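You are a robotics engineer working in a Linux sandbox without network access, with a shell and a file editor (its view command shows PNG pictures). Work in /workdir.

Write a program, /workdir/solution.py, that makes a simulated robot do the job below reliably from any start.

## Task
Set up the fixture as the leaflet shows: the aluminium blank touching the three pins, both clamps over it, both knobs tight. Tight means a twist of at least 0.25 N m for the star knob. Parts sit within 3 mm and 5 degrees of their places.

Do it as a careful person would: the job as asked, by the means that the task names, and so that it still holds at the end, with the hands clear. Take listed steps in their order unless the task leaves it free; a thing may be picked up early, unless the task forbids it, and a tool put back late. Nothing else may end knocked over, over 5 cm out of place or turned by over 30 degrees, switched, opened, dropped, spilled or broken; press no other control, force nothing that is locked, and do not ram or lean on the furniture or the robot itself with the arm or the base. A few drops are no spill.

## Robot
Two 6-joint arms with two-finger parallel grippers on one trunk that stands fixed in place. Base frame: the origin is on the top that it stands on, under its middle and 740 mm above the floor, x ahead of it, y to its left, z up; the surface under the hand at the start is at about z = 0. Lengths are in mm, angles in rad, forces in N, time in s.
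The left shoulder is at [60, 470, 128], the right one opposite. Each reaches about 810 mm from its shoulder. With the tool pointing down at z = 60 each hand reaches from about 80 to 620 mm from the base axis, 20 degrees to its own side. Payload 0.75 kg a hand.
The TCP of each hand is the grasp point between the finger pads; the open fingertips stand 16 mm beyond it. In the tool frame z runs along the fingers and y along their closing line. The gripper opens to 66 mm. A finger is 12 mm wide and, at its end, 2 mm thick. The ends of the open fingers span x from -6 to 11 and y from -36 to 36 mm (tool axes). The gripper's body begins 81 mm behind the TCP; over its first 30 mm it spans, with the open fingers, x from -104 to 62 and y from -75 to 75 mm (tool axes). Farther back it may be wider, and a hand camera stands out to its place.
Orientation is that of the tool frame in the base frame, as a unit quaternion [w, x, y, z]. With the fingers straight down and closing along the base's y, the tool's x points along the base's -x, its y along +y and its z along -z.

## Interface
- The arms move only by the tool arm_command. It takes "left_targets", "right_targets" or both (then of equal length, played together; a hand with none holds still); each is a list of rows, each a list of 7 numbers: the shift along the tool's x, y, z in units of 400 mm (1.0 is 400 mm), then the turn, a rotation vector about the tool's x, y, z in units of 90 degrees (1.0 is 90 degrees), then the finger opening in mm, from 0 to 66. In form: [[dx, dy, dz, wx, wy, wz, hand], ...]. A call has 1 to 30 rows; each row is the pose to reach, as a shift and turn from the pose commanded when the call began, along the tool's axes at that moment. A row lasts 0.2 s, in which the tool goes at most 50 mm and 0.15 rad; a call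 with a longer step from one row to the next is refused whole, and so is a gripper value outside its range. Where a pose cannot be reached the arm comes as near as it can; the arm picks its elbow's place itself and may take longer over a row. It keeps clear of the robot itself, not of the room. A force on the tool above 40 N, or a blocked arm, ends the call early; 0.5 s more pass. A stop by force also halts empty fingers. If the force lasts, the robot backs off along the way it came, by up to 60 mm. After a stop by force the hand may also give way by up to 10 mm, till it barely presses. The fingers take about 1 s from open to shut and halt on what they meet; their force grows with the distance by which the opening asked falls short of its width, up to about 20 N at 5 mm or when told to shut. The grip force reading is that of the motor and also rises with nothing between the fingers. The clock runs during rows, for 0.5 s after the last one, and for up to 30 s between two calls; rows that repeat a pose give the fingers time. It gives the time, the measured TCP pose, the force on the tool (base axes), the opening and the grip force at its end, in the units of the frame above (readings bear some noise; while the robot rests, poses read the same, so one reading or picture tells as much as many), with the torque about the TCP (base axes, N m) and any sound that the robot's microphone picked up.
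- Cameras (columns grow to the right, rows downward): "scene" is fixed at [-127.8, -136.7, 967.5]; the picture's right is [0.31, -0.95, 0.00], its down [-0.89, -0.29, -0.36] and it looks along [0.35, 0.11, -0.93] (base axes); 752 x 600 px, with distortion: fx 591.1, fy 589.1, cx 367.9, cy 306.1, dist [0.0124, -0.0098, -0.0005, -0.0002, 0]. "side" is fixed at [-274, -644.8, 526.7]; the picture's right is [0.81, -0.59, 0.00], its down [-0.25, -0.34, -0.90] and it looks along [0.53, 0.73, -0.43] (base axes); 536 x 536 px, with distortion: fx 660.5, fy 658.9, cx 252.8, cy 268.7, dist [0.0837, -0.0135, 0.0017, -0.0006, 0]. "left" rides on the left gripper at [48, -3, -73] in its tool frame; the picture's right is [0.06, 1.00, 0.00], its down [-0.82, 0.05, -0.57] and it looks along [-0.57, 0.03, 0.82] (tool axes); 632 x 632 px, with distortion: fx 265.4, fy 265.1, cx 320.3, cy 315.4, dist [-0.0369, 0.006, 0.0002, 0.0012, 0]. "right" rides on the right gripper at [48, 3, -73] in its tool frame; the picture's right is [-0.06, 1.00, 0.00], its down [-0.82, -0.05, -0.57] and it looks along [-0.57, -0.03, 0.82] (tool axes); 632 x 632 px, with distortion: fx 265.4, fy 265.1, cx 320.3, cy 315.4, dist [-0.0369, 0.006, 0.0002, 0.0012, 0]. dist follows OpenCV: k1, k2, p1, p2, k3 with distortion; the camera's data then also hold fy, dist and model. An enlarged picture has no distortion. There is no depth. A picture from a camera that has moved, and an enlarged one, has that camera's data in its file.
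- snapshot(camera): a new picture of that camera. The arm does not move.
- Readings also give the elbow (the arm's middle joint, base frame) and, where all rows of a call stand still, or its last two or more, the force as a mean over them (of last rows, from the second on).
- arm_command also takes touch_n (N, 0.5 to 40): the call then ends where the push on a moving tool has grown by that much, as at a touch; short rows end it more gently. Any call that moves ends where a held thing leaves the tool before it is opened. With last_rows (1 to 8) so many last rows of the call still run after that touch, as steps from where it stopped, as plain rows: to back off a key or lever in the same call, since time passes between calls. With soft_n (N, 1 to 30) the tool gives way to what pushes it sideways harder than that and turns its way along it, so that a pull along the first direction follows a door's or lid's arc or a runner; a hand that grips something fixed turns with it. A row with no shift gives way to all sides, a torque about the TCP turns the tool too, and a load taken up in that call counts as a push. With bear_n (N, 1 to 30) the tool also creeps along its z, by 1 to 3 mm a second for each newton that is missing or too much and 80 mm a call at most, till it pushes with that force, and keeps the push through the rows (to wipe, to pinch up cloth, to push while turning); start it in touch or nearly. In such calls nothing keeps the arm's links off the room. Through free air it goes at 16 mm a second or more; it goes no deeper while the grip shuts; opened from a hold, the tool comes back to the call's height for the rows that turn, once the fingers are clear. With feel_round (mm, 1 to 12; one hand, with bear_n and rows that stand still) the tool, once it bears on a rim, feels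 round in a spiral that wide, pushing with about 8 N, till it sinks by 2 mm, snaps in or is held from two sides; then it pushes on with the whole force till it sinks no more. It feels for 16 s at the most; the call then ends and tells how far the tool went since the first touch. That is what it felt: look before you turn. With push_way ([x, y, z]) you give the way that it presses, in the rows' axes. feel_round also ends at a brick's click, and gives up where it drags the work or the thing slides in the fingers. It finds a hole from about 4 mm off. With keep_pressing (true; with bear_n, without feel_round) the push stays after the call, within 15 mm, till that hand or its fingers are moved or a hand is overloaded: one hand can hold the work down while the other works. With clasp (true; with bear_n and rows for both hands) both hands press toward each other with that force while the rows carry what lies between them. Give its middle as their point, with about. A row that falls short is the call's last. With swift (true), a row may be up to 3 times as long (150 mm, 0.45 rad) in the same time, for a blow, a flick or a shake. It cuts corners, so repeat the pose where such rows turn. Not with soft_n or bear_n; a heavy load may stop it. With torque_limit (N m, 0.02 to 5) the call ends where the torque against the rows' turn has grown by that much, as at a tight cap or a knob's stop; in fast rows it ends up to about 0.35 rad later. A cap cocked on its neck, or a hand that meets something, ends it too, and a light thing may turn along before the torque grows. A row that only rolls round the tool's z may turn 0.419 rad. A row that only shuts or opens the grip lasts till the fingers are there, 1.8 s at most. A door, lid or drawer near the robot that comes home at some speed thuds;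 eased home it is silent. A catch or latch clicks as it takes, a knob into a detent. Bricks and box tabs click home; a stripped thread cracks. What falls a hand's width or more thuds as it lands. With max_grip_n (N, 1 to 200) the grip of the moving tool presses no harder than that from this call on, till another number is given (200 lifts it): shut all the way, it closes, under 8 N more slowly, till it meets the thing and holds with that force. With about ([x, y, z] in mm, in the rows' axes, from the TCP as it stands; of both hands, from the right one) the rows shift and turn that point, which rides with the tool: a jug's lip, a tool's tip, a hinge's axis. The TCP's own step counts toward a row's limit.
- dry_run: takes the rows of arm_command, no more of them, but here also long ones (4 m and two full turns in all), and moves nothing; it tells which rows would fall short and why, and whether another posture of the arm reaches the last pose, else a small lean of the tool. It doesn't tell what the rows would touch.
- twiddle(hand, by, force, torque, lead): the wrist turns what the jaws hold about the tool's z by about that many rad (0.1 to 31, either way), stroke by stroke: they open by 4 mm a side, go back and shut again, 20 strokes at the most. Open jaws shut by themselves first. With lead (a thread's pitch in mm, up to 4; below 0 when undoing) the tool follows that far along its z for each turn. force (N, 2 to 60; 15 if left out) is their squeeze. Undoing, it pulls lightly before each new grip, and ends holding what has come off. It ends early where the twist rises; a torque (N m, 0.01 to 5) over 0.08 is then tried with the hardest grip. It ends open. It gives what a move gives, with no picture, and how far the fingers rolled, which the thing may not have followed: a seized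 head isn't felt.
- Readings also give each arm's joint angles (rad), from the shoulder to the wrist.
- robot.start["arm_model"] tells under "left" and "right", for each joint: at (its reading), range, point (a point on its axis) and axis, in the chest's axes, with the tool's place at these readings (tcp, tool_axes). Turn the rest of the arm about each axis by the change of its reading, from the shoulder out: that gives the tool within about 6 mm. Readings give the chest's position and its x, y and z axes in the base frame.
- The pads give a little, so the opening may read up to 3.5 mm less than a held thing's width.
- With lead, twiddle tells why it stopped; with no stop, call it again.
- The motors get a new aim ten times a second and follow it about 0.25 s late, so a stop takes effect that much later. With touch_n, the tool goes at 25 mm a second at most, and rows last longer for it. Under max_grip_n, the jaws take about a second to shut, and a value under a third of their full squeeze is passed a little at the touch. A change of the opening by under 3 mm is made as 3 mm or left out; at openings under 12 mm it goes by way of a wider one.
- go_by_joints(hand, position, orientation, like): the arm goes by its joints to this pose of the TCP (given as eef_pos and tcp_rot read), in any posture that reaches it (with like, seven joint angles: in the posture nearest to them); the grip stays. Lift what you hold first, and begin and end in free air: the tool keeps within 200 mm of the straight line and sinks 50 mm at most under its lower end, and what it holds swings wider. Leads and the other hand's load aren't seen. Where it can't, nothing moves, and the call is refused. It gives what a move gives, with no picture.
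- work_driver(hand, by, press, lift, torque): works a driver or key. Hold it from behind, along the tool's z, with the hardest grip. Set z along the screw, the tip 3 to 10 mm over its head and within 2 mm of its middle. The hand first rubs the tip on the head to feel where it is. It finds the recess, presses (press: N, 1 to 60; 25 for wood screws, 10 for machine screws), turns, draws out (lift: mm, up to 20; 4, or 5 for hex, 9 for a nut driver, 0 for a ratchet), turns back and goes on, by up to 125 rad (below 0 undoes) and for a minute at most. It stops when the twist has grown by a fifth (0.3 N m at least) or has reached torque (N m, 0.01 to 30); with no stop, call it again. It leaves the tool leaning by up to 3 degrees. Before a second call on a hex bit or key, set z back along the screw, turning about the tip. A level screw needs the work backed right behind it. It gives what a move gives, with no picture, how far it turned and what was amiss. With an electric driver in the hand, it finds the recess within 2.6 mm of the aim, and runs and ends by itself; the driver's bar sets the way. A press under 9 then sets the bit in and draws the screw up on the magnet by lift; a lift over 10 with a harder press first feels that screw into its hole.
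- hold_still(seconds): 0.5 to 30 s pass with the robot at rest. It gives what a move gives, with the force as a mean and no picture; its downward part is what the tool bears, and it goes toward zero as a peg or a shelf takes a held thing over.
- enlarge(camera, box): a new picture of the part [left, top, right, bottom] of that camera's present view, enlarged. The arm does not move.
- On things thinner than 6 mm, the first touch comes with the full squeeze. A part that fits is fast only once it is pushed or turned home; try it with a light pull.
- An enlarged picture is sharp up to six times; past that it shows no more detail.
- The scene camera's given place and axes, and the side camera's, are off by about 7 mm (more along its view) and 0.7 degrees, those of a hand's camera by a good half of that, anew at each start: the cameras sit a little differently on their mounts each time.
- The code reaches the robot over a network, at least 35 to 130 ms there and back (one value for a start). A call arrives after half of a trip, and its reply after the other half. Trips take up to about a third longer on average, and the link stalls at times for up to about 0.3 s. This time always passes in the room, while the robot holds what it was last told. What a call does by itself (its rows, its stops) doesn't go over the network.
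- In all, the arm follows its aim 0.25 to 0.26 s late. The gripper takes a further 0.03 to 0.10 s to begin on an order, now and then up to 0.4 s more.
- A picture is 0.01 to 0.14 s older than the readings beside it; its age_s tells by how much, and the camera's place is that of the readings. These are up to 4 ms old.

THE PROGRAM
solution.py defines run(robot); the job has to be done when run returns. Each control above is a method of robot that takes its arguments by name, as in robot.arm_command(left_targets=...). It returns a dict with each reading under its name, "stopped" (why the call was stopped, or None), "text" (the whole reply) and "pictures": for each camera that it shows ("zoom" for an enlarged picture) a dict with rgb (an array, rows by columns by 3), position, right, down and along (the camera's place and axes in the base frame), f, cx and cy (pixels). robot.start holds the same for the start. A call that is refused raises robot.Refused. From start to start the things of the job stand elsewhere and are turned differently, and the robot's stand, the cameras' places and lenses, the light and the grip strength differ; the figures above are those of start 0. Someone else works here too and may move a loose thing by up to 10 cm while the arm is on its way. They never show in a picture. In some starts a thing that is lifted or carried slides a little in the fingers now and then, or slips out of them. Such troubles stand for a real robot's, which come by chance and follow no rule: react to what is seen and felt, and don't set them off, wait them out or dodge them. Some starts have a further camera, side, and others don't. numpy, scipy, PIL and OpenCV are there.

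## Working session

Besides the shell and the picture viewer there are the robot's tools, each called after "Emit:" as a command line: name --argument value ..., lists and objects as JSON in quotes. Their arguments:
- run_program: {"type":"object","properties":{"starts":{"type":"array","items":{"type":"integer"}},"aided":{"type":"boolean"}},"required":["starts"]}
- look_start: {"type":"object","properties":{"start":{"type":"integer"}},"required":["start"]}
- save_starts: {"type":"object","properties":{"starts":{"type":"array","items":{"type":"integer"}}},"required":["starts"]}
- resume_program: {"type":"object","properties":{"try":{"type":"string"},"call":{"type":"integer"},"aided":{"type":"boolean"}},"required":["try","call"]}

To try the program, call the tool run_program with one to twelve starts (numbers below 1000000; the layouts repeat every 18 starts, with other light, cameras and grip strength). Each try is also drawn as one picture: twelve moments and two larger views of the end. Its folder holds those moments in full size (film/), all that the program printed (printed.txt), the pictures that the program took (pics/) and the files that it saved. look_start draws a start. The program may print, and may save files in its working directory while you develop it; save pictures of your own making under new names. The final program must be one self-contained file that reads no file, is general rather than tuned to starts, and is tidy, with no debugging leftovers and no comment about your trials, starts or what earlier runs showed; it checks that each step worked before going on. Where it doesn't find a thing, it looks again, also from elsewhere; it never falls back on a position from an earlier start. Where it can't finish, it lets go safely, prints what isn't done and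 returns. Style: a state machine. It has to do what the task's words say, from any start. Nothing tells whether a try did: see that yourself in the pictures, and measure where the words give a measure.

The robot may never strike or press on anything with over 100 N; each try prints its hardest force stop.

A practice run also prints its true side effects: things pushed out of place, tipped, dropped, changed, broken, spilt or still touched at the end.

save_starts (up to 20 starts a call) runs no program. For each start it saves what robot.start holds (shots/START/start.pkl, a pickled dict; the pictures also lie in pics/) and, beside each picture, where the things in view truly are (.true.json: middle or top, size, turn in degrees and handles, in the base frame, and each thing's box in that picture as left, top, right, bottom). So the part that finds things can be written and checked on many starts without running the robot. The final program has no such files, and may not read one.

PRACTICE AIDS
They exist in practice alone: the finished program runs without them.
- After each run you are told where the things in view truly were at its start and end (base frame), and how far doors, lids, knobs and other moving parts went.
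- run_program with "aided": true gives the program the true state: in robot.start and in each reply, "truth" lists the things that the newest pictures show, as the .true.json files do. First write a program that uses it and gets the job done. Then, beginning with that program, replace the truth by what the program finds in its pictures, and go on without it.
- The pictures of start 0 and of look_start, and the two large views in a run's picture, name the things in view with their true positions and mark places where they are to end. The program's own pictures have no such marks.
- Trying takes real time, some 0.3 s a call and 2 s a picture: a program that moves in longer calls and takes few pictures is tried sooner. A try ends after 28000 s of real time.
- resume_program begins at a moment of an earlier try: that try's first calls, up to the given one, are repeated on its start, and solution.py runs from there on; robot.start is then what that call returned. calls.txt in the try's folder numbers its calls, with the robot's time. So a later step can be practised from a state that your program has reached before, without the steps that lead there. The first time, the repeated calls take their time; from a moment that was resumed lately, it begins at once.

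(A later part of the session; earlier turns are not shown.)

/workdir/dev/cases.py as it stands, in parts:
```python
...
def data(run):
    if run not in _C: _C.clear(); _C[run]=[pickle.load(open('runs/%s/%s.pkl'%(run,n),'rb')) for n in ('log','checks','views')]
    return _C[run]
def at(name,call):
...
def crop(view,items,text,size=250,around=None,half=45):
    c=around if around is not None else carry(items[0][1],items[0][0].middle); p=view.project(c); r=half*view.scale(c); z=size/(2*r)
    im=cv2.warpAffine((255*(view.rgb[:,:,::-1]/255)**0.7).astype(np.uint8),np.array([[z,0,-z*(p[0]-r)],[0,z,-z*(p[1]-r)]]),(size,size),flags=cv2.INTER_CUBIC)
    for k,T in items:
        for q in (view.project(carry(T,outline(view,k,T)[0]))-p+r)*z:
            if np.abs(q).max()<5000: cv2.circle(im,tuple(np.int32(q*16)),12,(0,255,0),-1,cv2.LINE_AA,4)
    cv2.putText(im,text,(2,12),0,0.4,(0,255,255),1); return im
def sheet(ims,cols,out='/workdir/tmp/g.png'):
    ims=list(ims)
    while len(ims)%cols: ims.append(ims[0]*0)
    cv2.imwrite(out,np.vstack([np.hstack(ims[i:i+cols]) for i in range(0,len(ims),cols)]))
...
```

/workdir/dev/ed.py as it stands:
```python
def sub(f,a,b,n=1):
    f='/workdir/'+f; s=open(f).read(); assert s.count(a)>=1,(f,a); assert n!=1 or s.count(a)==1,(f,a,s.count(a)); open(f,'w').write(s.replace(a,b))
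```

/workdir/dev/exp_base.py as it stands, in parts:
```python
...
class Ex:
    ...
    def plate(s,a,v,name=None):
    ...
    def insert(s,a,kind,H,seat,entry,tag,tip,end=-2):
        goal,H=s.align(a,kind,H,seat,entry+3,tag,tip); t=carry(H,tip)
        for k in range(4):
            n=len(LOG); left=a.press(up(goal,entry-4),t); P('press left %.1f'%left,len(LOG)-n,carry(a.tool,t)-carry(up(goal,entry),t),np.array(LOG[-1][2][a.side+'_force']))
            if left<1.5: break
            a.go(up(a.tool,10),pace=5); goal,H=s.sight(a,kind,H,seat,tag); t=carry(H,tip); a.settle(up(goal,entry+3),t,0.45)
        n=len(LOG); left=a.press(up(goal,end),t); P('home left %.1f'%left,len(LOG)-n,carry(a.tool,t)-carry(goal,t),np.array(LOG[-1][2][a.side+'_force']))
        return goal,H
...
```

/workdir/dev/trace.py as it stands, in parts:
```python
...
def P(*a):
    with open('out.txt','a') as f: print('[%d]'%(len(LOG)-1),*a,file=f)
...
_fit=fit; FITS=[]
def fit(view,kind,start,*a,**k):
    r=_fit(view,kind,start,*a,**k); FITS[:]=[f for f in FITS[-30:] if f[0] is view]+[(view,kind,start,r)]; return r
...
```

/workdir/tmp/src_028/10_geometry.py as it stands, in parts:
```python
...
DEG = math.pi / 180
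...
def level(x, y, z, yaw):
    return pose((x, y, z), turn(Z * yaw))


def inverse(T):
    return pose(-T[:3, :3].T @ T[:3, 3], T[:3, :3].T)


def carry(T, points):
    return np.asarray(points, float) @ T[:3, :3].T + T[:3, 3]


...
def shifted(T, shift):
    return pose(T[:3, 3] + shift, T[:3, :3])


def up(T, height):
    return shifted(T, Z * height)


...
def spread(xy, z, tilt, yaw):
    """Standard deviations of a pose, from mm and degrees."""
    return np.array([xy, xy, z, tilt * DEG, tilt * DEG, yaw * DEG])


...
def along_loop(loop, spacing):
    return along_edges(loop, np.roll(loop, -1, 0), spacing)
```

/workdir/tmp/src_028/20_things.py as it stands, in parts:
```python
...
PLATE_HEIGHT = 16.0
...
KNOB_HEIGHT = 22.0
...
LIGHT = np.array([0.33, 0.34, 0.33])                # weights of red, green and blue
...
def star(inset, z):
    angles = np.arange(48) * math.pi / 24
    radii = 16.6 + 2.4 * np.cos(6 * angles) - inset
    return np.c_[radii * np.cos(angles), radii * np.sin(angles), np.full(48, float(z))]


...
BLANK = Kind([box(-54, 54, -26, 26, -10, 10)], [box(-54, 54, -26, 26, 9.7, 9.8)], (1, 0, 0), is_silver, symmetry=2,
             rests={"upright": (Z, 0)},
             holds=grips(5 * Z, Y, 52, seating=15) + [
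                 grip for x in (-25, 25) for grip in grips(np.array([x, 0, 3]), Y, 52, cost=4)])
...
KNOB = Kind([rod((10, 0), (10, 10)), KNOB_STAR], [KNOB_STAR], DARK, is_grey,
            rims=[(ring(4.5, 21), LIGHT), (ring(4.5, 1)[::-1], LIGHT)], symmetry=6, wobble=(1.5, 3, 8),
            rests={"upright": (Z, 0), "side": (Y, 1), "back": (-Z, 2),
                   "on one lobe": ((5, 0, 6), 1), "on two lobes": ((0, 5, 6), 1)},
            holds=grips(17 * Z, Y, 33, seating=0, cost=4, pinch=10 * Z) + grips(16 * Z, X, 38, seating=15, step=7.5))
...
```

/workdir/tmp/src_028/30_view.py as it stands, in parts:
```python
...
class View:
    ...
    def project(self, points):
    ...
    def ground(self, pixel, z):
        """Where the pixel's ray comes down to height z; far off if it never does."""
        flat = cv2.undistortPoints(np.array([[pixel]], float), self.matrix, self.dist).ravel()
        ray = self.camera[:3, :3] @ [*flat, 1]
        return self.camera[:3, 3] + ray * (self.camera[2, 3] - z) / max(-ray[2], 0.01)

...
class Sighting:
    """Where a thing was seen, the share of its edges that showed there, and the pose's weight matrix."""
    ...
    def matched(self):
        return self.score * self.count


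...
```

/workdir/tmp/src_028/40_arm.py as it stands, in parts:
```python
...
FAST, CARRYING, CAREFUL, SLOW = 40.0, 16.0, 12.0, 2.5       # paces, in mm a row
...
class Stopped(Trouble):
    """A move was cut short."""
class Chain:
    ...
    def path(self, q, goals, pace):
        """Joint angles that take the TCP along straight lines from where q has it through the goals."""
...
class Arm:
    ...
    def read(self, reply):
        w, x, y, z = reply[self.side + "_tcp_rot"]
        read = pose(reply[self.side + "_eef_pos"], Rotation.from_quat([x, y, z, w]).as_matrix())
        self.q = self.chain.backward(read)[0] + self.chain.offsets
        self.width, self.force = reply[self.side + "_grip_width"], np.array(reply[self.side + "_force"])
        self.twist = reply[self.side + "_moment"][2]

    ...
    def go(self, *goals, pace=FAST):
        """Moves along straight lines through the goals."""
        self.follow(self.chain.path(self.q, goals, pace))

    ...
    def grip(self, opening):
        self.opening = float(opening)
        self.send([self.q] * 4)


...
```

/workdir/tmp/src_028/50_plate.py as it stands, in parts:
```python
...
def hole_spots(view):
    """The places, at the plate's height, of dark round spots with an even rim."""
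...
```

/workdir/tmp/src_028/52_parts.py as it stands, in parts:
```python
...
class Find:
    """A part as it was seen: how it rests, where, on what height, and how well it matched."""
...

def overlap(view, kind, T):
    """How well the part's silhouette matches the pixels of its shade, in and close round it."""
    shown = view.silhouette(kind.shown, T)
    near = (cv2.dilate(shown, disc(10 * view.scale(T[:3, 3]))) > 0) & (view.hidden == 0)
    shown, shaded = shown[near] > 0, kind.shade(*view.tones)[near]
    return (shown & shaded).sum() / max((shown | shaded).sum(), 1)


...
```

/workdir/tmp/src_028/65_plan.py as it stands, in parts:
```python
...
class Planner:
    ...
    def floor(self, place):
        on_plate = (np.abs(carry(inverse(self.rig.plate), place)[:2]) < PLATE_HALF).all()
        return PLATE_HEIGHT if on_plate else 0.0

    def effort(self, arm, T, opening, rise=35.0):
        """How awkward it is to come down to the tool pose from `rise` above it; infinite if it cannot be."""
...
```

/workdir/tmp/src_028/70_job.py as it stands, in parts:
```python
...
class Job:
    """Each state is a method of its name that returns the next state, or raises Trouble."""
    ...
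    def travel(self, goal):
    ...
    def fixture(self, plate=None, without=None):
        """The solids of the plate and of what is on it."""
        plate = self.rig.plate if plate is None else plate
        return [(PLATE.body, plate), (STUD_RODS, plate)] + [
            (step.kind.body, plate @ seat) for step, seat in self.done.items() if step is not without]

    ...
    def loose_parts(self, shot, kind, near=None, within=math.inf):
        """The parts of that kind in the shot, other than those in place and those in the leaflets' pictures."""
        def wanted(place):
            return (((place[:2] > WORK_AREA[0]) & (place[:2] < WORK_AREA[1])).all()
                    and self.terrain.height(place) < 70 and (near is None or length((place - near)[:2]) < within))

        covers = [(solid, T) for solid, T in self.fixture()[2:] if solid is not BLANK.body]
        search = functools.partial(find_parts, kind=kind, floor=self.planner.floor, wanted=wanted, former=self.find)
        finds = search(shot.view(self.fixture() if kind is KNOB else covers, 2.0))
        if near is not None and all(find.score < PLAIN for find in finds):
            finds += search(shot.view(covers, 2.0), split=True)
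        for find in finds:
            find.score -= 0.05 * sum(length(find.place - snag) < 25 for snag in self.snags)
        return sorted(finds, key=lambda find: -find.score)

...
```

```bash
cd /workdir && grep -h -A3 'DROPPED' runs/024_*/out.txt | cut -c1-140 | head -5; for d in runs/024_start*; do echo "## $d: $(cat $d/printed.txt | head -2)"; awk '/== /{s=$0} /DROPPED/{print s; print $0}' $d/out.txt | grep -A1 knob | cut -c1-120; done; awk -F'[][]' '$2>=636 && $2<=700' runs/024_start10/out.txt | cut -c1-170 | head -50; cat tmp/pc.py
```

```text
[111] !! DROPPED at [ 57.5 -41.8  58.5] row 21 of 31
[111] !! Stopped dropped on purpose
[111] == RECOVER pin in A4 left t=190
[113] == NEXT pin in A4 left t=193
--
## runs/024_start10: Not done: knob tight on B6 (the plate or the part was not found)
[635] == SEAT knob tight on B6 right t=971
[638] !! DROPPED at [63.2 51.  80.7] row 19 of 27
## runs/024_start11: Not done: clamp on B6 (dropped on purpose)
Not done: knob tight on D3
## runs/024_start12: Not done: knob tight on D3 (the part is not seen in the fingers)
Not done: knob tight on B6
[479] == SEAT knob tight on D3 right t=707
[482] !! DROPPED at [-34.2 -85.1  75.4] row 8 of 17
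## runs/024_start13: Not done: knob tight on D3 (the part is not seen in the fingers)
Not done: knob tight on B6
[387] == SEAT knob tight on D3 right t=591
[390] !! DROPPED at [76.4 87.6 44.1] row 23 of 31
## runs/024_start15: Not done: knob tight on D3 (the part is not seen in the fingers)
Not done: knob tight on B6
[693] == SEAT knob tight on D3 right t=1040
[696] !! DROPPED at [ 2.3 29.2 66.2] row 17 of 29
## runs/024_start17: Not done: knob tight on B6 (the plate or the part was not found)
[484] == SEAT knob tight on D3 right t=727
[487] !! DROPPED at [13.7  5.1 74.4] row 14 of 23
## runs/024_start24: 
[554] == SEAT knob tight on D3 left t=850
[557] !! DROPPED at [-117.1   12.7   50.9] row 8 of 26
## runs/024_start31: 
[887] == SEAT knob tight on B6 right t=1357
[890] !! DROPPED at [111.7  51.6  68.4] row 24 of 31
## runs/024_start54: 
## runs/024_start9: 
[441] == SEAT knob tight on D3 right t=661
[444] !! DROPPED at [ 51.8 -78.6  51. ] row 21 of 31
[636]  route [[149, -117, 44], [180, -92, 44], [210, -67, 44], [240, -43, 49], [271, -18, 75], [301, 7, 108], [316, 19, 108]]
[638] !! DROPPED at [63.2 51.  80.7] row 19 of 27
[638] !! Stopped dropped on purpose
[638] == RECOVER knob tight on B6 right t=979
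[640] == NEXT knob tight on B6 right t=982
[640] == LOCATE knob tight on B6 right t=982
[644]  parts knob []
[644] == LOCATE knob tight on B6 right t=987
[648]  parts knob []
[648] == LOCATE knob tight on B6 right t=993
[654]  parts knob []
[654] == LOCATE knob tight on B6 left t=1006
[658]  parts knob []
[658] == LOCATE knob tight on B6 left t=1012
[658] == SURVEY knob tight on B6 left t=1012
[661]  plate 0.92 253 [-1.1 -0.7 -1.   0.1 -0.1 -0. ]
[663]  plate 0.86 211 [-1.5 -3.7 -4.7 -0.9 -0.1  0.1]
[665]  no plate
[667]  no plate
[670]  plate 0.91 305 [-0.3 -0.3 -1.3  0.2  0.4  0.2]
[672]  plate 0.98 245 [-0.3  0.4 -0.3  0.  -0.8 -0.1]
[674]  plate 0.85 119 [ 1.8 -0.3 -2.4 -0.3  0.9  0.1]
[676]  no plate
[676] == CALIBRATE knob tight on B6 right t=1047
[676] == NEXT knob tight on B6 right t=1047
[676] == LOCATE knob tight on B6 right t=1047
[676]  parts knob [('upright', 160, 406, 35, 0.41, 19.0)]
[676]  parts knob []
[676]  parts knob []
[676]  parts knob []
[676]  parts knob [('leaning', 159, -421, 17, 0.58, 0.0)]
[676]  parts knob [('leaning', 536, 63, 17, 0.52, 0.0)]
[676]  parts knob []
[676]  parts knob []
[680]  parts knob []
[680] == LOCATE knob tight on B6 right t=1056
[685]  parts knob []
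[685] == LOCATE knob tight on B6 left t=1066
[689]  parts knob []
[689] == LOCATE knob tight on B6 left t=1072
[689] == SURVEY knob tight on B6 left t=1072
[692]  plate 0.76 88 [-1.4 -2.6 -2.8  1.9  0.1  0.4]
[694]  plate 0.90 372 [ 0.2  0.4 -0.1  0.1 -0.3  0.2]
[696]  plate 0.91 259 [ 0.7 -0.9 -0.2 -0.1 -0.7 -0.1]
[698]  no plate
[700]  plate 0.67 85 [-0.8 -2.8  1.3 -0.1 -0.2 -0.2]
# python3 tmp/pc.py out cols size run:call[:o] ... : the raw picture of that call (or its overlay), top part
import sys,pickle,cv2,numpy as np,glob
out,cols,size=sys.argv[1],int(sys.argv[2]),int(sys.argv[3]); ims=[]; C={}
for a in sys.argv[4:]:
    p=a.split(':'); run=glob.glob('/workdir/runs/%s_start%s'%tuple(p[0].split('_')))[0]; c=int(p[1])
    if len(p)>2: im=cv2.imread(sorted(glob.glob(run+'/n%04d*'%c))[0])
    else:
        if run not in C: C={run:pickle.load(open(run+'/log.pkl','rb'))}
        L=C[run]
        while L[c][0]!='snapshot': c-=1
        im=cv2.imdecode(np.frombuffer(list(L[c][2]['pictures'].values())[0]['rgb'],np.uint8),1)[:442,:,::-1]; im=(255*(im/255)**0.75).astype(np.uint8)
    im=cv2.resize(im,(size,int(size*0.7)),interpolation=cv2.INTER_CUBIC); cv2.putText(im,a,(3,15),0,0.5,(0,255,255),1); ims.append(im)
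while len(ims)%cols: ims.append(ims[0]*0)
cv2.imwrite(out,np.vstack([np.hstack(ims[i:i+cols]) for i in range(0,len(ims),cols)]))
```

```bash
cd /workdir && python3 tmp/pc.py tmp/g.png 2 700 024_10:644 024_10:672 024_17:493 024_12:488
```

```text
(no output)
```

View /workdir/tmp/g.png

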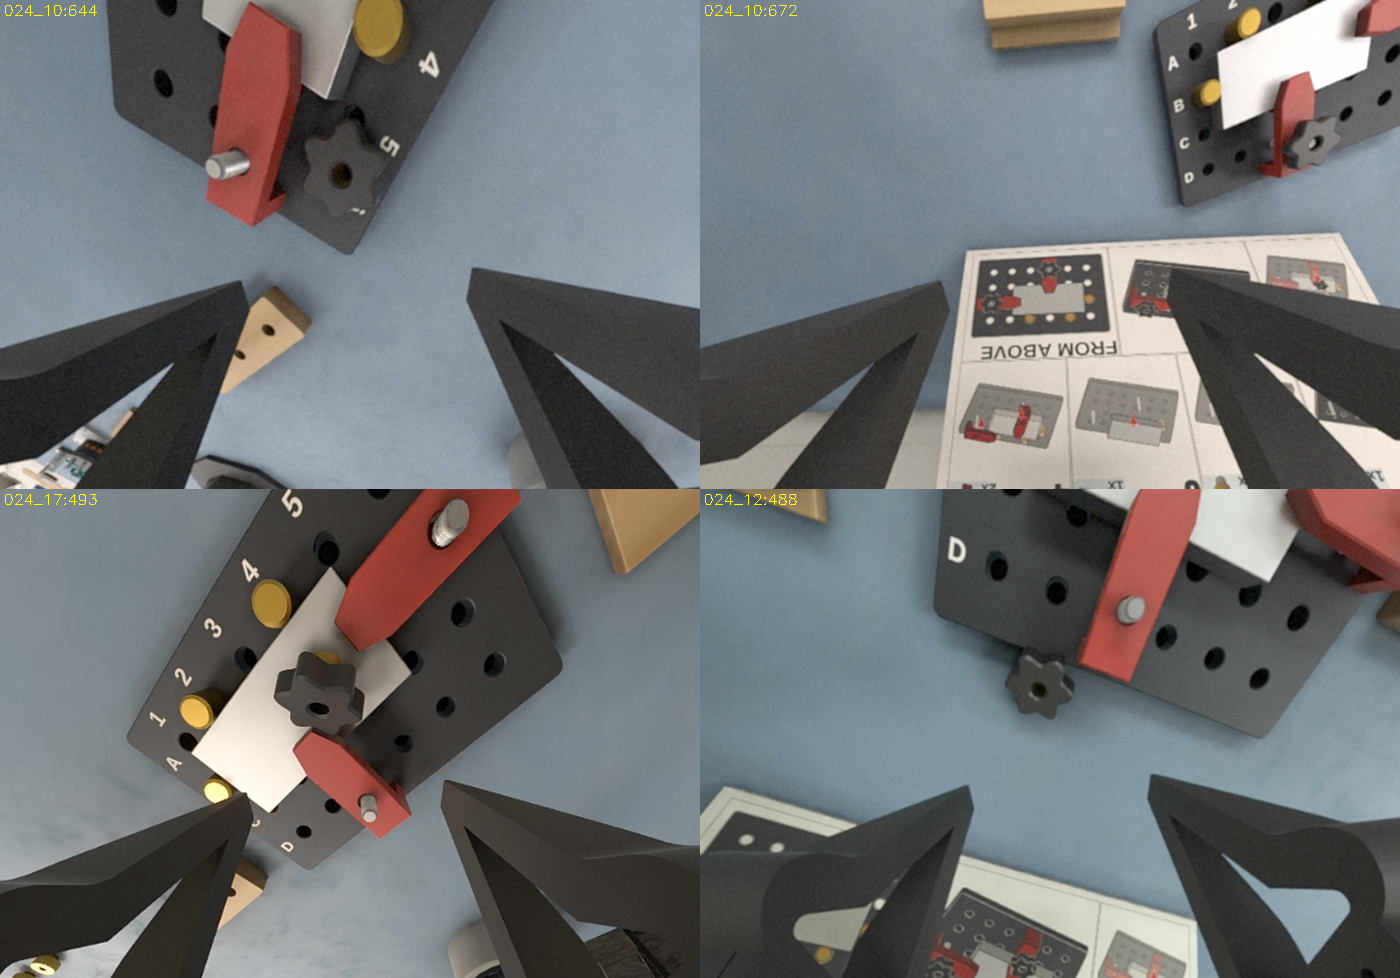

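```bash
cd /workdir && cat > tmp/k1.py <<'E'
exec(open('/workdir/dev/cases.py').read())
def top_edges(view, kind, T):
    points, tangents = along_loop(star(0.5, KNOB_HEIGHT-0.5), 1.0)
    return points, tangents, np.tile(LIGHT, (len(points), 1))
ims=[]
for a in sys.argv[1:]:
    name,call=a.split(':'); J,s,v=at(name,int(call)); t=time.time()
    covers=[(solid, T) for solid, T in J.fixture()[2:] if solid is not BLANK.body]
    view=s.view(covers,2.0); R=[]
    for spot in hole_spots(view):
        x, y, _ = view.ground(view.project(np.r_[spot, PLATE_HEIGHT]), PLATE_HEIGHT + KNOB_HEIGHT)
        R.append(max((_fit(view, KNOB, level(x, y, PLATE_HEIGHT, yaw*DEG), spread(1, 1, 1, 8), (2,1,0.5), edges=top_edges) for yaw in (0,15,30,45)),key=Sighting.matched))
    R.sort(key=lambda r:-r.matched()); print(a,[(round(r.score,2),r.count) for r in R[:5]],'%.1fs'%(time.time()-t))
    if R: ims.append(crop(s.view(),[(KNOB,R[0].pose)],a,size=400)); ims.append(crop(s.view(),[],a,size=400,around=carry(R[0].pose,KNOB.middle)))
sheet(ims,4)
E
grep -n 'parts knob' runs/024_start10/out.txt | cut -c1-40 | tr '\n' ' ' | cut -c1-900; echo; python3 tmp/k1.py 024_10:644 024_10:648 024_10:670 024_10:694
```

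```text
271:[498]  parts knob [('upright', 148,  272:[498]  parts knob [] 273:[498]  parts knob [('upright', 149,  274:[498]  parts knob [] 275:[498]  parts knob [('upright', 182,  276:[498]  parts knob [('leaning', 534,  277:[498]  parts knob [('upright', 182,  278:[498]  parts knob [('upright', 182,  279:[502]  parts knob [('upright', 183,  282:[506]  parts knob [('upright', 183,  343:[617]  parts knob [('upright', 150,  346:[621]  parts knob [('upright', 150,  358:[644]  parts knob [] 360:[648]  parts knob [] 362:[654]  parts knob [] 364:[658]  parts knob [] 378:[676]  parts knob [('upright', 160,  379:[676]  parts knob [] 380:[676]  parts knob [] 381:[676]  parts knob [] 382:[676]  parts knob [('leaning', 159,  383:[676]  parts knob [('leaning', 536,  384:[676]  parts knob [] 385:[676]  parts knob [] 386:[680]  parts knob [] 388:[685]  parts knob [] 390:[689]  parts knob [] 408:[715]  parts 

024_10:644 [(0.51, 120), (0.22, 85), (0.03, 120)] 0.5s
024_10:648 [(0.38, 71), (0.19, 96)] 0.4s
024_10:670 [(0.72, 120), (0.2, 111), (0.2, 103), (0.16, 120), (0.14, 107)] 0.5s
024_10:694 [(0.53, 120), (0.12, 110), (0.11, 84), (0.08, 91), (0.0, 120)] 0.4s
```

View /workdir/tmp/g.png

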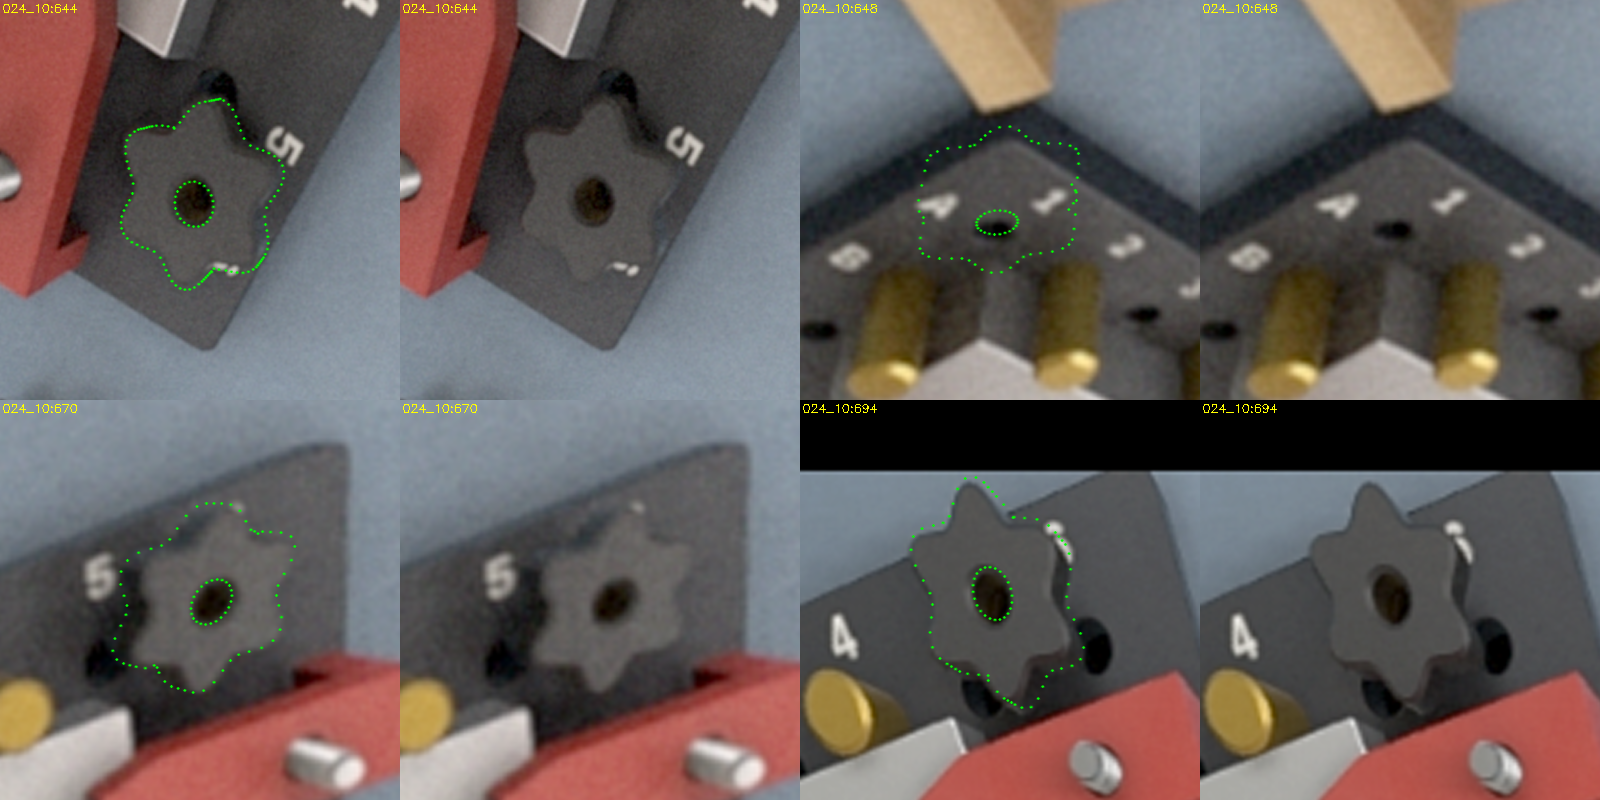

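```bash
cd /workdir && cat > tmp/k2.py <<'E'
exec(open('/workdir/dev/cases.py').read())
def top_edges(view, kind, T):
    points, tangents = along_loop(star(0.5, KNOB_HEIGHT-0.5), 1.0)
    return points, tangents, np.tile(LIGHT, (len(points), 1))
out=[]
for run in sorted(glob.glob('runs/028_start*'))+sorted(glob.glob('runs/026_start7*')):
    run=run.split('/')[1]; L,C,V=data(run)
    first=[c[0] for c in C if c[1]=='locate'][-2]
    calls=[i for i in range(first,len(L)) if L[i][0]=='snapshot']
    calls=[v['call'] for v in V if v['kind']=='knob' and v['near'] is not None]+calls[-1:]
    for call in calls:
        J,s,v=at(run,call)
        covers=[(solid, T) for solid, T in J.fixture()[2:] if solid is not BLANK.body]
        view=s.view(covers,2.0); R=[]
        for spot in hole_spots(view):
            x, y, _ = view.ground(view.project(np.r_[spot, PLATE_HEIGHT]), PLATE_HEIGHT + KNOB_HEIGHT)
            if J.planner.floor(np.array([x,y,0]))==0: continue
            R.append(max((_fit(view, KNOB, level(x, y, PLATE_HEIGHT, yaw*DEG), spread(1, 1, 1, 8), (2,1,0.5), edges=top_edges) for yaw in (0,15,30,45)),key=Sighting.matched))
        out+=[(round(r.matched()),r.count,run,call) for r in R]
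out.sort(reverse=True); print(len(out),out[:10])
E
python3 tmp/k2.py
```

```text
161 [(25, 120, '028_start208', 364), (24, 117, '026_start75', 510), (22, 80, '028_start208', 368), (20, 73, '028_start201', 533), (19, 120, '028_start207', 486), (18, 120, '028_start203', 551), (18, 114, '026_start77', 433), (17, 120, '026_start76', 504), (16, 86, '028_start80', 896), (15, 119, '028_start208', 482)]
```

```bash
cd /workdir && python3 - <<'E'
import sys
sys.path.insert(0,'dev')
from ed import sub
sub('src/52_parts.py','''def overlap(view, kind, T):''','''def knob_rim(view, kind, T):
    points, tangents = along_loop(star(0.5, KNOB_HEIGHT - 0.5), 1.0)
    return points, tangents, np.tile(LIGHT, (len(points), 1))


def knobs_on_plate(view, floor, wanted):
    """Upright knobs on the plate, whose shade they share. Any dark spot is tried as the bore of one."""
    finds = []
    for spot in hole_spots(view):
        bore = view.ground(view.project(np.r_[spot, PLATE_HEIGHT]), PLATE_HEIGHT + KNOB_HEIGHT)
        if floor(bore) == PLATE_HEIGHT and wanted(bore):
            seen = max((fit(view, KNOB, level(*bore[:2], PLATE_HEIGHT, yaw * DEG), spread(1, 1, 1, 8), (2, 1, 0.5),
                            edges=knob_rim) for yaw in (0, 15, 30, 45)), key=Sighting.matched)
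            finds.append(Find(KNOB, "upright", seen.pose, PLATE_HEIGHT, min(seen.matched() / 65, 0.75)))
    return finds


def overlap(view, kind, T):''')
sub('src/70_job.py','''            finds += search(shot.view(covers, 2.0), split=True)
''','''            view = shot.view(covers, 2.0)
            finds += search(view, split=True)
            finds += knobs_on_plate(view, self.planner.floor, wanted) if kind is KNOB else []
''')
E
python3 tmp/c1.py 024_10:644 024_10:648; cat dev/resume.sh; cat > dev/knobdrop.py <<'E'
# ---- development only: lets each knob fall on the plate once, to practise the recovery
DROPPED=set(); RNG=[None]
_seat=Job.seat
def _seat2(self):
    if self.step.kind is not KNOB or self.step in DROPPED: return _seat(self)
    DROPPED.add(self.step)
    if RNG[0] is None: RNG[0]=np.random.default_rng(int(np.asarray(self.robot.start['pictures']['left']['rgb']).sum())%100000)
    arm=self.arm
    spots=[(-75,-42),(30,-48),(45,-42),(72,-42),(72,52),(45,52),(-60,-48),(15,-40)]
    for k in RNG[0].permutation(len(spots)):
        p=carry(self.rig.plate,[*spots[k],RNG[0].uniform(15,40)])
        seats=self.planner.seats(arm,self.step,self.plan.grip,self.held)
        goal=shifted(self.rig.plate@seats[0][1],p-(self.rig.plate@seats[0][1])[:3,3])@inverse(self.held)
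        if self.planner.effort(arm,goal,50)<12: break
    self.travel(up(goal,40)); arm.go(goal,pace=CAREFUL)
    arm.grip(50); arm.go(up(goal,25),pace=CAREFUL); arm.grip(0)
    P('!! DROPPED at',spots[k],p)
    raise Stopped('dropped on purpose')
Job.seat=_seat2
E
dev/build.sh dev/trace.py dev/knobdrop.py
```

```text
024_10:644 [('upright', 284, -7, 32, 0.75, 16.0), ('upright', 282, -11, 51, 0.51, 35.0), ('side', 284, -49, 33, 0.43, 16.0)] 3.5s
024_10:648 [] 0.4s
#!/bin/bash
# dev/resume.sh RUN call state
cd /workdir; echo "REPLAY=('$1',$2,'$3')" > tmp/replay_set.py; dev/build.sh dev/trace.py tmp/replay_set.py
```

Emit:
run_program --starts '[209,210,211,212,213,214]' --aided true

```text
start 209: the program ran to its end; ended at 937 s after 579 calls; force stops 0; side effects: none; picture: runs/029_start209/film.png
truly, at the start (base frame, mm): fixture plate middle [288.0, 50.0, 32.0], turned -90.0 degrees; locating pin middle [378.0, 221.0, 19.0], turned 102.0 degrees; locating pin middle [320.0, 190.0, 19.0], turned -100.0 degrees; locating pin middle [162.0, 93.0, 19.0], turned -1.0 degrees; aluminium blank middle [417.0, 342.0, 10.0], turned -131.0 degrees; strap clamp middle [445.0, 66.0, 7.0], turned -178.0 degrees; strap clamp middle [297.0, -346.0, 7.0], turned -146.0 degrees; star knob middle [382.0, -188.0, 11.0], turned -15.0 degrees; star knob middle [449.0, -13.0, 11.0], turned -42.0 degrees; clamp rest middle [275.0, -145.0, 14.0], turned -90.0 degrees; pin rack middle [248.0, 260.0, 9.0], turned -90.0 degrees; brass thumb nut middle [328.0, 480.0, 8.0], turned -90.0 degrees; fixture leaflet middle [628.0, 25.0, 133.0], turned -90.0 degrees; flanged bush middle [248.0, 480.0, 11.0], turned -90.0 degrees; brass thumb nut middle [338.0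, 545.0, 8.0], turned -90.0 degrees; steel roller middle [268.0, 597.0, 20.0], turned -90.0 degrees
truly, at the end (base frame, mm): fixture plate middle [288.0, 50.0, 32.0], turned -90.0 degrees; locating pin middle [333.0, 95.0, 22.0], turned 127.0 degrees; locating pin middle [333.0, 35.0, 22.0], turned -41.0 degrees; locating pin middle [303.0, 125.0, 22.0], turned 79.0 degrees; aluminium blank middle [299.0, 63.0, 26.0], turned -90.0 degrees; strap clamp middle [254.0, 64.0, 32.0], turned -91.0 degrees; strap clamp middle [303.0, -14.0, 32.0], turned -3.0 degrees; star knob middle [243.0, 65.0, 59.0], turned 21.0 degrees; star knob middle [345.0, 5.0, 29.0], turned 10.0 degrees; flanged bush middle [248.0, 480.0, 11.0], turned -90.0 degrees; steel roller middle [268.0, 561.0, 20.0], turned -90.0 degrees; brass thumb nut middle [328.0, 480.0, 8.0], turned -90.0 degrees; steel roller middle [228.0, 561.0, 20.0], turned -90.0 degrees; brass thumb nut middle [338.0, 545.0, 8.0], turned -90.0 degrees; steel roller middle [268.0, 597.0, 20.0], turned -90.0 degrees; steel roller middle [228.0, 597.0, 20.0], turned -90.0 degrees
Not done: knob tight on B6 (the plate or the part was not found)

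start 210: the program ran to its end; ended at 1071 s after 686 calls; force stops 0; side effects: none; picture: runs/029_start210/film.png
truly, at the start (base frame, mm): fixture plate middle [269.0, -33.0, 32.0], turned 89.0 degrees; locating pin middle [123.0, -120.0, 19.0], turned 107.0 degrees; locating pin middle [428.0, 155.0, 19.0], turned -131.0 degrees; locating pin middle [435.0, -185.0, 19.0], turned -8.0 degrees; aluminium blank middle [351.0, 246.0, 10.0], turned -103.0 degrees; strap clamp middle [250.0, -365.0, 7.0], turned -64.0 degrees; strap clamp middle [390.0, -363.0, 7.0], turned -169.0 degrees; star knob middle [177.0, -251.0, 11.0], turned -176.0 degrees; star knob middle [406.0, -98.0, 11.0], turned 122.0 degrees; pin rack middle [248.0, 160.0, 9.0], turned -90.0 degrees; clamp rest middle [275.0, -245.0, 14.0], turned -90.0 degrees; fixture leaflet middle [600.0, -80.0, 133.0], turned -94.0 degrees; brass thumb nut middle [328.0, 380.0, 8.0], turned -90.0 degrees; flanged bush middle [248.0, 380.0, 11.0], turned -90.0 degrees; brass thumb nut middle [338.0, 445.0, 8.0], turned -90.0 degrees; steel roller middle [268.0, 461.0, 20.0], turned -90.0 degrees
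truly, at the end (base frame, mm): fixture plate middle [269.0, -33.0, 32.0], turned 89.0 degrees; locating pin middle [253.0, -108.0, 22.0], turned -73.0 degrees; locating pin middle [223.0, -77.0, 22.0], turned -123.0 degrees; locating pin middle [224.0, -17.0, 22.0], turned 62.0 degrees; aluminium blank middle [258.0, -46.0, 26.0], turned -91.0 degrees; strap clamp middle [255.0, 31.0, 32.0], turned 179.0 degrees; strap clamp middle [302.0, -49.0, 32.0], turned 89.0 degrees; star knob middle [255.0, 42.0, 59.0], turned 111.0 degrees; star knob middle [314.0, -49.0, 59.0], turned -132.0 degrees; steel roller middle [268.0, 461.0, 20.0], turned -90.0 degrees; steel roller middle [268.0, 497.0, 20.0], turned -90.0 degrees; steel roller middle [228.0, 461.0, 20.0], turned -90.0 degrees; steel roller middle [228.0, 497.0, 20.0], turned -90.0 degrees; steel roller middle [268.0, 533.0, 20.0], turned -90.0 degrees; steel roller middle [228.0, 533.0, 20.0], turned -90.0 degrees; steel roller middle [268.0, 569.0, 20.0], turned -90.0 degrees

start 211: the program ran to its end; ended at 1037 s after 659 calls; force stops 0; side effects: none; picture: runs/029_start211/film.png
truly, at the start (base frame, mm): fixture plate middle [288.0, -50.0, 32.0], turned -90.0 degrees; locating pin middle [164.0, 212.0, 19.0], turned 82.0 degrees; locating pin middle [422.0, 203.0, 19.0], turned -138.0 degrees; locating pin middle [403.0, 137.0, 19.0], turned 79.0 degrees; aluminium blank middle [318.0, 149.0, 10.0], turned -93.0 degrees; strap clamp middle [141.0, -80.0, 7.0], turned -161.0 degrees; strap clamp middle [450.0, -60.0, 7.0], turned -167.0 degrees; star knob middle [420.0, -367.0, 11.0], turned -49.0 degrees; star knob middle [372.0, -284.0, 11.0], turned -113.0 degrees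; clamp rest middle [275.0, -245.0, 14.0], turned -90.0 degrees; pin rack middle [248.0, 160.0, 9.0], turned -90.0 degrees; fixture leaflet middle [605.0, -60.0, 133.0], turned -97.0 degrees; brass thumb nut middle [328.0, 380.0, 8.0], turned -90.0 degrees; flanged bush middle [248.0, 380.0, 11.0], turned -90.0 degrees; brass thumb nut middle [338.0, 445.0, 8.0], turned -90.0 degrees
truly, at the end (base frame, mm): fixture plate middle [288.0, -50.0, 32.0], turned -90.0 degrees; locating pin middle [333.0, -65.0, 22.0], turned 169.0 degrees; locating pin middle [303.0, 25.0, 22.0], turned -78.0 degrees; locating pin middle [333.0, -5.0, 22.0], turned 169.0 degrees; aluminium blank middle [299.0, -37.0, 26.0], turned -90.0 degrees; strap clamp middle [302.0, -114.0, 32.0], turned 0.0 degrees; strap clamp middle [254.0, -34.0, 32.0], turned -90.0 degrees; star knob middle [243.0, -35.0, 59.0], turned 111.0 degrees; star knob middle [345.0, -93.0, 30.0], turned -116.0 degrees; steel roller middle [268.0, 461.0, 20.0], turned -90.0 degrees; steel roller middle [268.0, 497.0, 20.0], turned -90.0 degrees; steel roller middle [228.0, 461.0, 20.0], turned -90.0 degrees; steel roller middle [228.0, 497.0, 20.0], turned -90.0 degrees; steel roller middle [268.0, 533.0, 20.0], turned -90.0 degrees; steel roller middle [228.0, 533.0, 20.0], turned -90.0 degrees; brass thumb nut middle [338.0, 445.0, 8.0], turned -90.0 degrees
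Not done: knob tight on B6 (the plate or the part was not found)

start 212: the program ran to its end; ended at 1196 s after 774 calls; force stops 0; side effects: none; picture: runs/029_start212/film.png
truly, at the start (base frame, mm): fixture plate middle [207.0, -54.0, 32.0], turned 79.0 degrees; locating pin middle [185.0, 179.0, 19.0], turned -155.0 degrees; locating pin middle [76.0, -49.0, 19.0], turned -167.0 degrees; locating pin middle [466.0, 49.0, 19.0], turned -106.0 degrees; aluminium blank middle [104.0, 235.0, 10.0], turned 92.0 degrees; strap clamp middle [330.0, -350.0, 7.0], turned 170.0 degrees; strap clamp middle [416.0, -437.0, 7.0], turned -171.0 degrees; star knob middle [394.0, 16.0, 11.0], turned -18.0 degrees; star knob middle [466.0, -281.0, 11.0], turned 93.0 degrees; pin rack middle [248.0, 160.0, 9.0], turned -90.0 degrees; fixture leaflet middle [590.0, -4.0, 133.0], turned -91.0 degrees; clamp rest middle [363.0, -263.0, 14.0], turned -99.0 degrees; flanged bush middle [248.0, 380.0, 11.0], turned -90.0 degrees; brass thumb nut middle [328.0, 380.0, 8.0], turned -90.0 degrees
truly, at the end (base frame, mm): fixture plate middle [207.0, -54.0, 32.0], turned 79.0 degrees; locating pin middle [178.0, -125.0, 22.0], turned 130.0 degrees; locating pin middle [154.0, -90.0, 22.0], turned 23.0 degrees; locating pin middle [165.0, -31.0, 22.0], turned -67.0 degrees; aluminium blank middle [193.0, -65.0, 26.0], turned 79.0 degrees; strap clamp middle [204.0, 13.0, 32.0], turned 169.0 degrees; strap clamp middle [238.0, -75.0, 32.0], turned 79.0 degrees; star knob middle [248.0, -77.0, 59.0], turned 161.0 degrees; star knob middle [206.0, 23.0, 59.0], turned -178.0 degrees; steel roller middle [268.0, 461.0, 20.0], turned -90.0 degrees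; steel roller middle [268.0, 497.0, 20.0], turned -90.0 degrees; steel roller middle [228.0, 461.0, 20.0], turned -90.0 degrees; brass thumb nut middle [338.0, 445.0, 8.0], turned -90.0 degrees; roller board middle [248.0, 515.0, 8.0], turned -90.0 degrees; brass thumb nut middle [338.0, 510.0, 8.0], turned -90.0 degrees; flanged bush middle [248.0, 380.0, 11.0], turned -90.0 degrees

start 213: the program ran to its end; ended at 1684 s after 1109 calls; force stops 0; side effects: none; picture: runs/029_start213/film.png
truly, at the start (base frame, mm): fixture plate middle [288.0, 50.0, 32.0], turned -90.0 degrees; locating pin middle [433.0, 195.0, 19.0], turned -91.0 degrees; locating pin middle [144.0, 231.0, 19.0], turned -130.0 degrees; locating pin middle [207.0, 378.0, 19.0], turned 34.0 degrees; aluminium blank middle [348.0, 296.0, 10.0], turned 107.0 degrees; strap clamp middle [432.0, 68.0, 7.0], turned 141.0 degrees; strap clamp middle [315.0, -246.0, 7.0], turned -34.0 degrees; star knob middle [443.0, -31.0, 11.0], turned -58.0 degrees; star knob middle [167.0, -149.0, 11.0], turned -165.0 degrees; clamp rest middle [275.0, -145.0, 14.0], turned -90.0 degrees; pin rack middle [248.0, 260.0, 9.0], turned -90.0 degrees; fixture leaflet middle [609.0, 10.0, 133.0], turned -92.0 degrees; brass thumb nut middle [328.0, 480.0, 8.0], turned -90.0 degrees; flanged bush middle [248.0, 480.0, 11.0], turned -90.0 degrees
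truly, at the end (base frame, mm): fixture plate middle [288.0, 50.0, 32.0], turned -90.0 degrees; locating pin middle [333.0, 95.0, 22.0], turned 11.0 degrees; locating pin middle [333.0, 35.0, 22.0], turned -73.0 degrees; locating pin middle [303.0, 125.0, 22.0], turned -34.0 degrees; aluminium blank middle [299.0, 63.0, 26.0], turned -90.0 degrees; strap clamp middle [255.0, 65.0, 32.0], turned -90.0 degrees; strap clamp middle [303.0, -14.0, 32.0], turned 1.0 degrees; star knob middle [303.0, -25.0, 59.0], turned 78.0 degrees; star knob middle [243.0, 65.0, 59.0], turned 142.0 degrees; flanged bush middle [248.0, 480.0, 11.0], turned -90.0 degrees; steel roller middle [268.0, 561.0, 20.0], turned -90.0 degrees; brass thumb nut middle [328.0, 480.0, 8.0], turned -90.0 degrees; steel roller middle [228.0, 561.0, 20.0], turned -90.0 degrees; brass thumb nut middle [338.0, 545.0, 8.0], turned -90.0 degrees; steel roller middle [268.0, 597.0, 20.0], turned -90.0 degrees; steel roller middle [228.0, 597.0, 20.0], turned -90.0 degrees

start 214: the program ran to its end; ended at 1107 s after 711 calls; force stops 0; side effects: none; picture: runs/029_start214/film.png
truly, at the start (base frame, mm): fixture plate middle [288.0, 100.0, 32.0], turned -90.0 degrees; locating pin middle [494.0, 396.0, 19.0], turned -98.0 degrees; locating pin middle [217.0, 426.0, 19.0], turned 108.0 degrees; locating pin middle [120.0, 137.0, 19.0], turned 12.0 degrees; aluminium blank middle [380.0, 337.0, 10.0], turned -177.0 degrees; strap clamp middle [426.0, 157.0, 7.0], turned -166.0 degrees; strap clamp middle [322.0, -100.0, 15.0], turned -48.0 degrees; star knob middle [402.0, 5.0, 11.0], turned -174.0 degrees; star knob middle [130.0, -7.0, 11.0], turned -159.0 degrees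; pin rack middle [248.0, 310.0, 9.0], turned -90.0 degrees; flanged bush middle [248.0, 530.0, 11.0], turned -90.0 degrees; brass thumb nut middle [328.0, 530.0, 8.0], turned -90.0 degrees; clamp rest middle [332.0, -121.0, 14.0], turned -112.0 degrees; brass thumb nut middle [338.0, 595.0, 8.0], turned -90.0 degrees; steel roller middle [268.0, 611.0, 20.0], turned -90.0 degrees; steel roller middle [228.0, 611.0, 20.0], turned -90.0 degrees
truly, at the end (base frame, mm): fixture plate middle [288.0, 100.0, 32.0], turned -90.0 degrees; locating pin middle [333.0, 145.0, 22.0], turned -67.0 degrees; locating pin middle [333.0, 85.0, 22.0], turned -47.0 degrees; locating pin middle [303.0, 175.0, 22.0], turned 101.0 degrees; aluminium blank middle [299.0, 113.0, 26.0], turned -90.0 degrees; strap clamp middle [255.0, 115.0, 32.0], turned -90.0 degrees; strap clamp middle [304.0, 36.0, 32.0], turned 0.0 degrees; star knob middle [243.0, 115.0, 59.0], turned 169.0 degrees; star knob middle [247.0, 46.0, 27.0], turned -124.0 degrees; flanged bush middle [248.0, 530.0, 11.0], turned -90.0 degrees; brass thumb nut middle [328.0, 530.0, 8.0], turned -90.0 degrees; steel roller middle [268.0, 611.0, 20.0], turned -90.0 degrees; steel roller middle [228.0, 611.0, 20.0], turned -90.0 degrees; brass thumb nut middle [338.0, 595.0, 8.0], turned -90.0 degrees; steel roller middle [268.0, 647.0, 20.0], turned -90.0 degrees; steel roller middle [228.0, 647.0, 20.0], turned -90.0 degrees
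Not done: knob tight on B6 (the plate or the part was not found)
```

```bash
cd /workdir && for s in 209 211 214 213; do echo "## $s"; awk '/DROPPED/{n++; c=0} n>=1 && c<9 && /DROPPED|parts|!!|== GRASP|== SEAT/ {c++; print}' runs/029_start$s/out.txt | cut -c1-170; done
```

```text
## 209
[346] !! DROPPED at (45, 52) [350.9   3.7  43.6]
[353]  parts knob [('on two lobes', 270, 99, 35, 0.61, 16.0), ('on one lobe', 359, 3, 35, 0.48, 16.0)]
[358]  parts knob []
[363]  parts knob [('upright', 390, -191, 15, 0.92, 0.0)]
[363] == GRASP knob tight on D3 right t=566
[367]  parts knob [('upright', 389, -191, 15, 0.95, 0.0)]
[382] == SEAT knob tight on D3 right t=591
[464]  parts knob []
[469]  parts knob []
## 211
[375] !! DROPPED at (45, -42) [253.9 -93.3  43. ]
[382]  parts knob [('upright', 254, -92, 32, 0.75, 16.0), ('side', 342, -31, 32, 0.47, 16.0), ('on two lobes', 255, -5, 54, 0.41, 35.0)]
[382] == GRASP knob tight on D3 right t=569
[386]  parts knob [('upright', 252, -94, 33, 0.75, 16.0), ('on one lobe', 247, -93, 54, 0.53, 35.0)]
[398] == SEAT knob tight on D3 right t=596
[484]  parts knob [('upright', 380, -282, 16, 0.86, 0.0)]
[484] == GRASP knob tight on B6 right t=736
[488]  parts knob [('upright', 379, -282, 16, 0.94, 0.0)]
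[509] !! DROPPED at (45, 52) [347.5 -93.1  44.6]
[516]  parts knob []
[521]  parts knob []
[525]  parts knob []
[529]  parts knob []
[534]  parts knob []
[539]  parts knob []
[557]  parts knob [('upright', 161, 408, 35, 0.46, 19.0)]
[557]  parts knob []
## 214
[415] !! DROPPED at (72, 52) [341.9  21.9  54. ]
[422]  parts knob [('upright', 343, 23, 34, 0.75, 16.0), ('on two lobes', 342, 20, 35, 0.63, 16.0)]
[422] == GRASP knob tight on D3 left t=634
[426]  parts knob [('upright', 344, 23, 33, 0.75, 16.0)]
[437]  !! load unseen [-0.1 -0.5 -1.3 -0.1 -1.1  0.2] vs plan [ 0.2 -0.5 -4.9 -0.1 -1.1  0.2] w 32.3
[437] == SEAT knob tight on D3 left t=658
[535]  parts knob [('upright', 131, -9, 16, 0.91, 0.0), ('side', 42, -22, 17, 0.45, 0.0)]
[535] == GRASP knob tight on B6 left t=814
[539]  parts knob [('upright', 131, -10, 16, 0.94, 0.0)]
[561] !! DROPPED at (15, -40) [250.5  80.4  49. ]
[568]  parts knob [('upright', 248, 44, 31, 0.75, 16.0)]
[568] == GRASP knob tight on B6 left t=862
[572]  parts knob [('upright', 249, 42, 32, 0.43, 16.0)]
[572] !! Trouble the part is not where it was
[578]  parts knob [('upright', 248, 42, 32, 0.55, 16.0), ('on one lobe', 329, 23, 54, 0.47, 35.0)]
[582]  parts knob []
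[601]  parts knob [('upright', 159, 418, 16, 0.46, 0.0), ('on one lobe', 259, 504, 19, 0.45, 0.0)]
[601]  parts knob []
## 213
[666] !! DROPPED at (15, -40) [245.7  33.8  43.9]
[673]  parts knob [('upright', 245, 30, 32, 0.72, 16.0)]
[673] == GRASP knob tight on D3 right t=976
[678]  parts knob [('upright', 244, 29, 32, 0.65, 16.0), ('upright', 245, 31, 32, 0.63, 16.0), ('upright', 259, 21, 32, 0.43, 16.0)]
[694]  !! load unseen [-0.8 -0.4 -1.5  0.1 -0.3  3. ] vs plan [-0.  -0.4 -1.2  0.1 -0.3  3. ] w 32.8
[712]  parts knob [('upright', 152, 31, 16, 0.8, 0.0)]
[712] == GRASP knob tight on D3 right t=1027
[717]  parts knob [('upright', 151, 33, 16, 0.83, 0.0)]
[735] == SEAT knob tight on D3 left t=1065
[856] !! DROPPED at (45, 52) [337.7   3.3  51.3]
[863]  parts knob []
[868]  parts knob [('upright', 337, 157, 51, 0.48, 35.0)]
[872]  parts knob [('on one lobe', 346, 71, 40, 0.42, 16.0)]
[876]  parts knob []
[894]  parts knob [('on one lobe', 248, 460, 19, 0.43, 0.0), ('on one lobe', 149, 422, 19, 0.43, 0.0)]
[894]  parts knob [('back', 432, -11, 6, 0.66, 0.0)]
[894]  parts knob []
[894]  parts knob []
```

```bash
cd /workdir && python3 tmp/pc.py tmp/g.png 3 620 029_209:353 029_211:516 029_213:863 029_214:568 029_214:572 029_214:578; awk -F'[][]' '$2>=856' runs/029_start213/out.txt | grep -E '==|!!|parts' | cut -c1-130 | head -50
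```

```text
[856] !! DROPPED at (45, 52) [337.7   3.3  51.3]
[856] == RECOVER knob tight on B6 right t=1266
[859] == NEXT knob tight on B6 right t=1270
[859] == LOCATE knob tight on B6 right t=1270
[863]  parts knob []
[863] == LOCATE knob tight on B6 right t=1274
[868]  parts knob [('upright', 337, 157, 51, 0.48, 35.0)]
[868] == LOCATE knob tight on B6 left t=1286
[872]  parts knob [('on one lobe', 346, 71, 40, 0.42, 16.0)]
[872] == LOCATE knob tight on B6 left t=1290
[876]  parts knob []
[876] == LOCATE knob tight on B6 left t=1296
[876] == SURVEY knob tight on B6 left t=1296
[894] == CALIBRATE knob tight on B6 right t=1332
[894] == NEXT knob tight on B6 right t=1332
[894] == LOCATE knob tight on B6 right t=1332
[894]  parts knob [('on one lobe', 248, 460, 19, 0.43, 0.0), ('on one lobe', 149, 422, 19, 0.43, 0.0)]
[894]  parts knob [('back', 432, -11, 6, 0.66, 0.0)]
[894]  parts knob []
[894]  parts knob []
[894]  parts knob [('on one lobe', 153, -425, 19, 0.51, 0.0)]
[894]  parts knob [('back', 431, -10, 6, 0.61, 0.0), ('side', 513, -74, 36, 0.44, 19.0)]
[894]  parts knob []
[894]  parts knob []
[898]  parts knob [('back', 432, -10, 6, 0.65, 0.0)]
[898] == GRASP knob tight on B6 right t=1342
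[903]  parts knob []
[903] !! Trouble the part is not where it was
[903] == RECOVER knob tight on B6 right t=1349
[905] == NEXT knob tight on B6 right t=1353
[905] == LOCATE knob tight on B6 right t=1353
[909]  parts knob [('back', 432, -11, 6, 0.54, 0.0)]
[909] == LOCATE knob tight on B6 right t=1357
[913]  parts knob []
[913] == LOCATE knob tight on B6 right t=1365
[917]  parts knob [('back', 431, -11, 6, 0.58, 0.0)]
[917] == LOCATE knob tight on B6 right t=1372
[922]  parts knob [('back', 432, -11, 6, 0.63, 0.0)]
[922] == GRASP knob tight on B6 right t=1378
[928]  parts knob [('back', 432, -10, 6, 0.86, 0.0)]
[946] == RELAY knob tight on B6 right t=1416
[958] == LOCATE knob tight on B6 right t=1443
[962]  parts knob [('side', 451, -220, 17, 0.85, 0.0)]
[962] == GRASP knob tight on B6 right t=1448
[967]  parts knob [('side', 452, -221, 17, 0.87, 0.0)]
[984] == RELAY knob tight on B6 right t=1475
[997] == LOCATE knob tight on B6 right t=1499
[1001]  parts knob [('upright', 431, -221, 15, 0.88, 0.0)]
[1001] == GRASP knob tight on B6 right t=1504
[1005]  parts knob [('upright', 430, -221, 15, 0.93, 0.0)]
```

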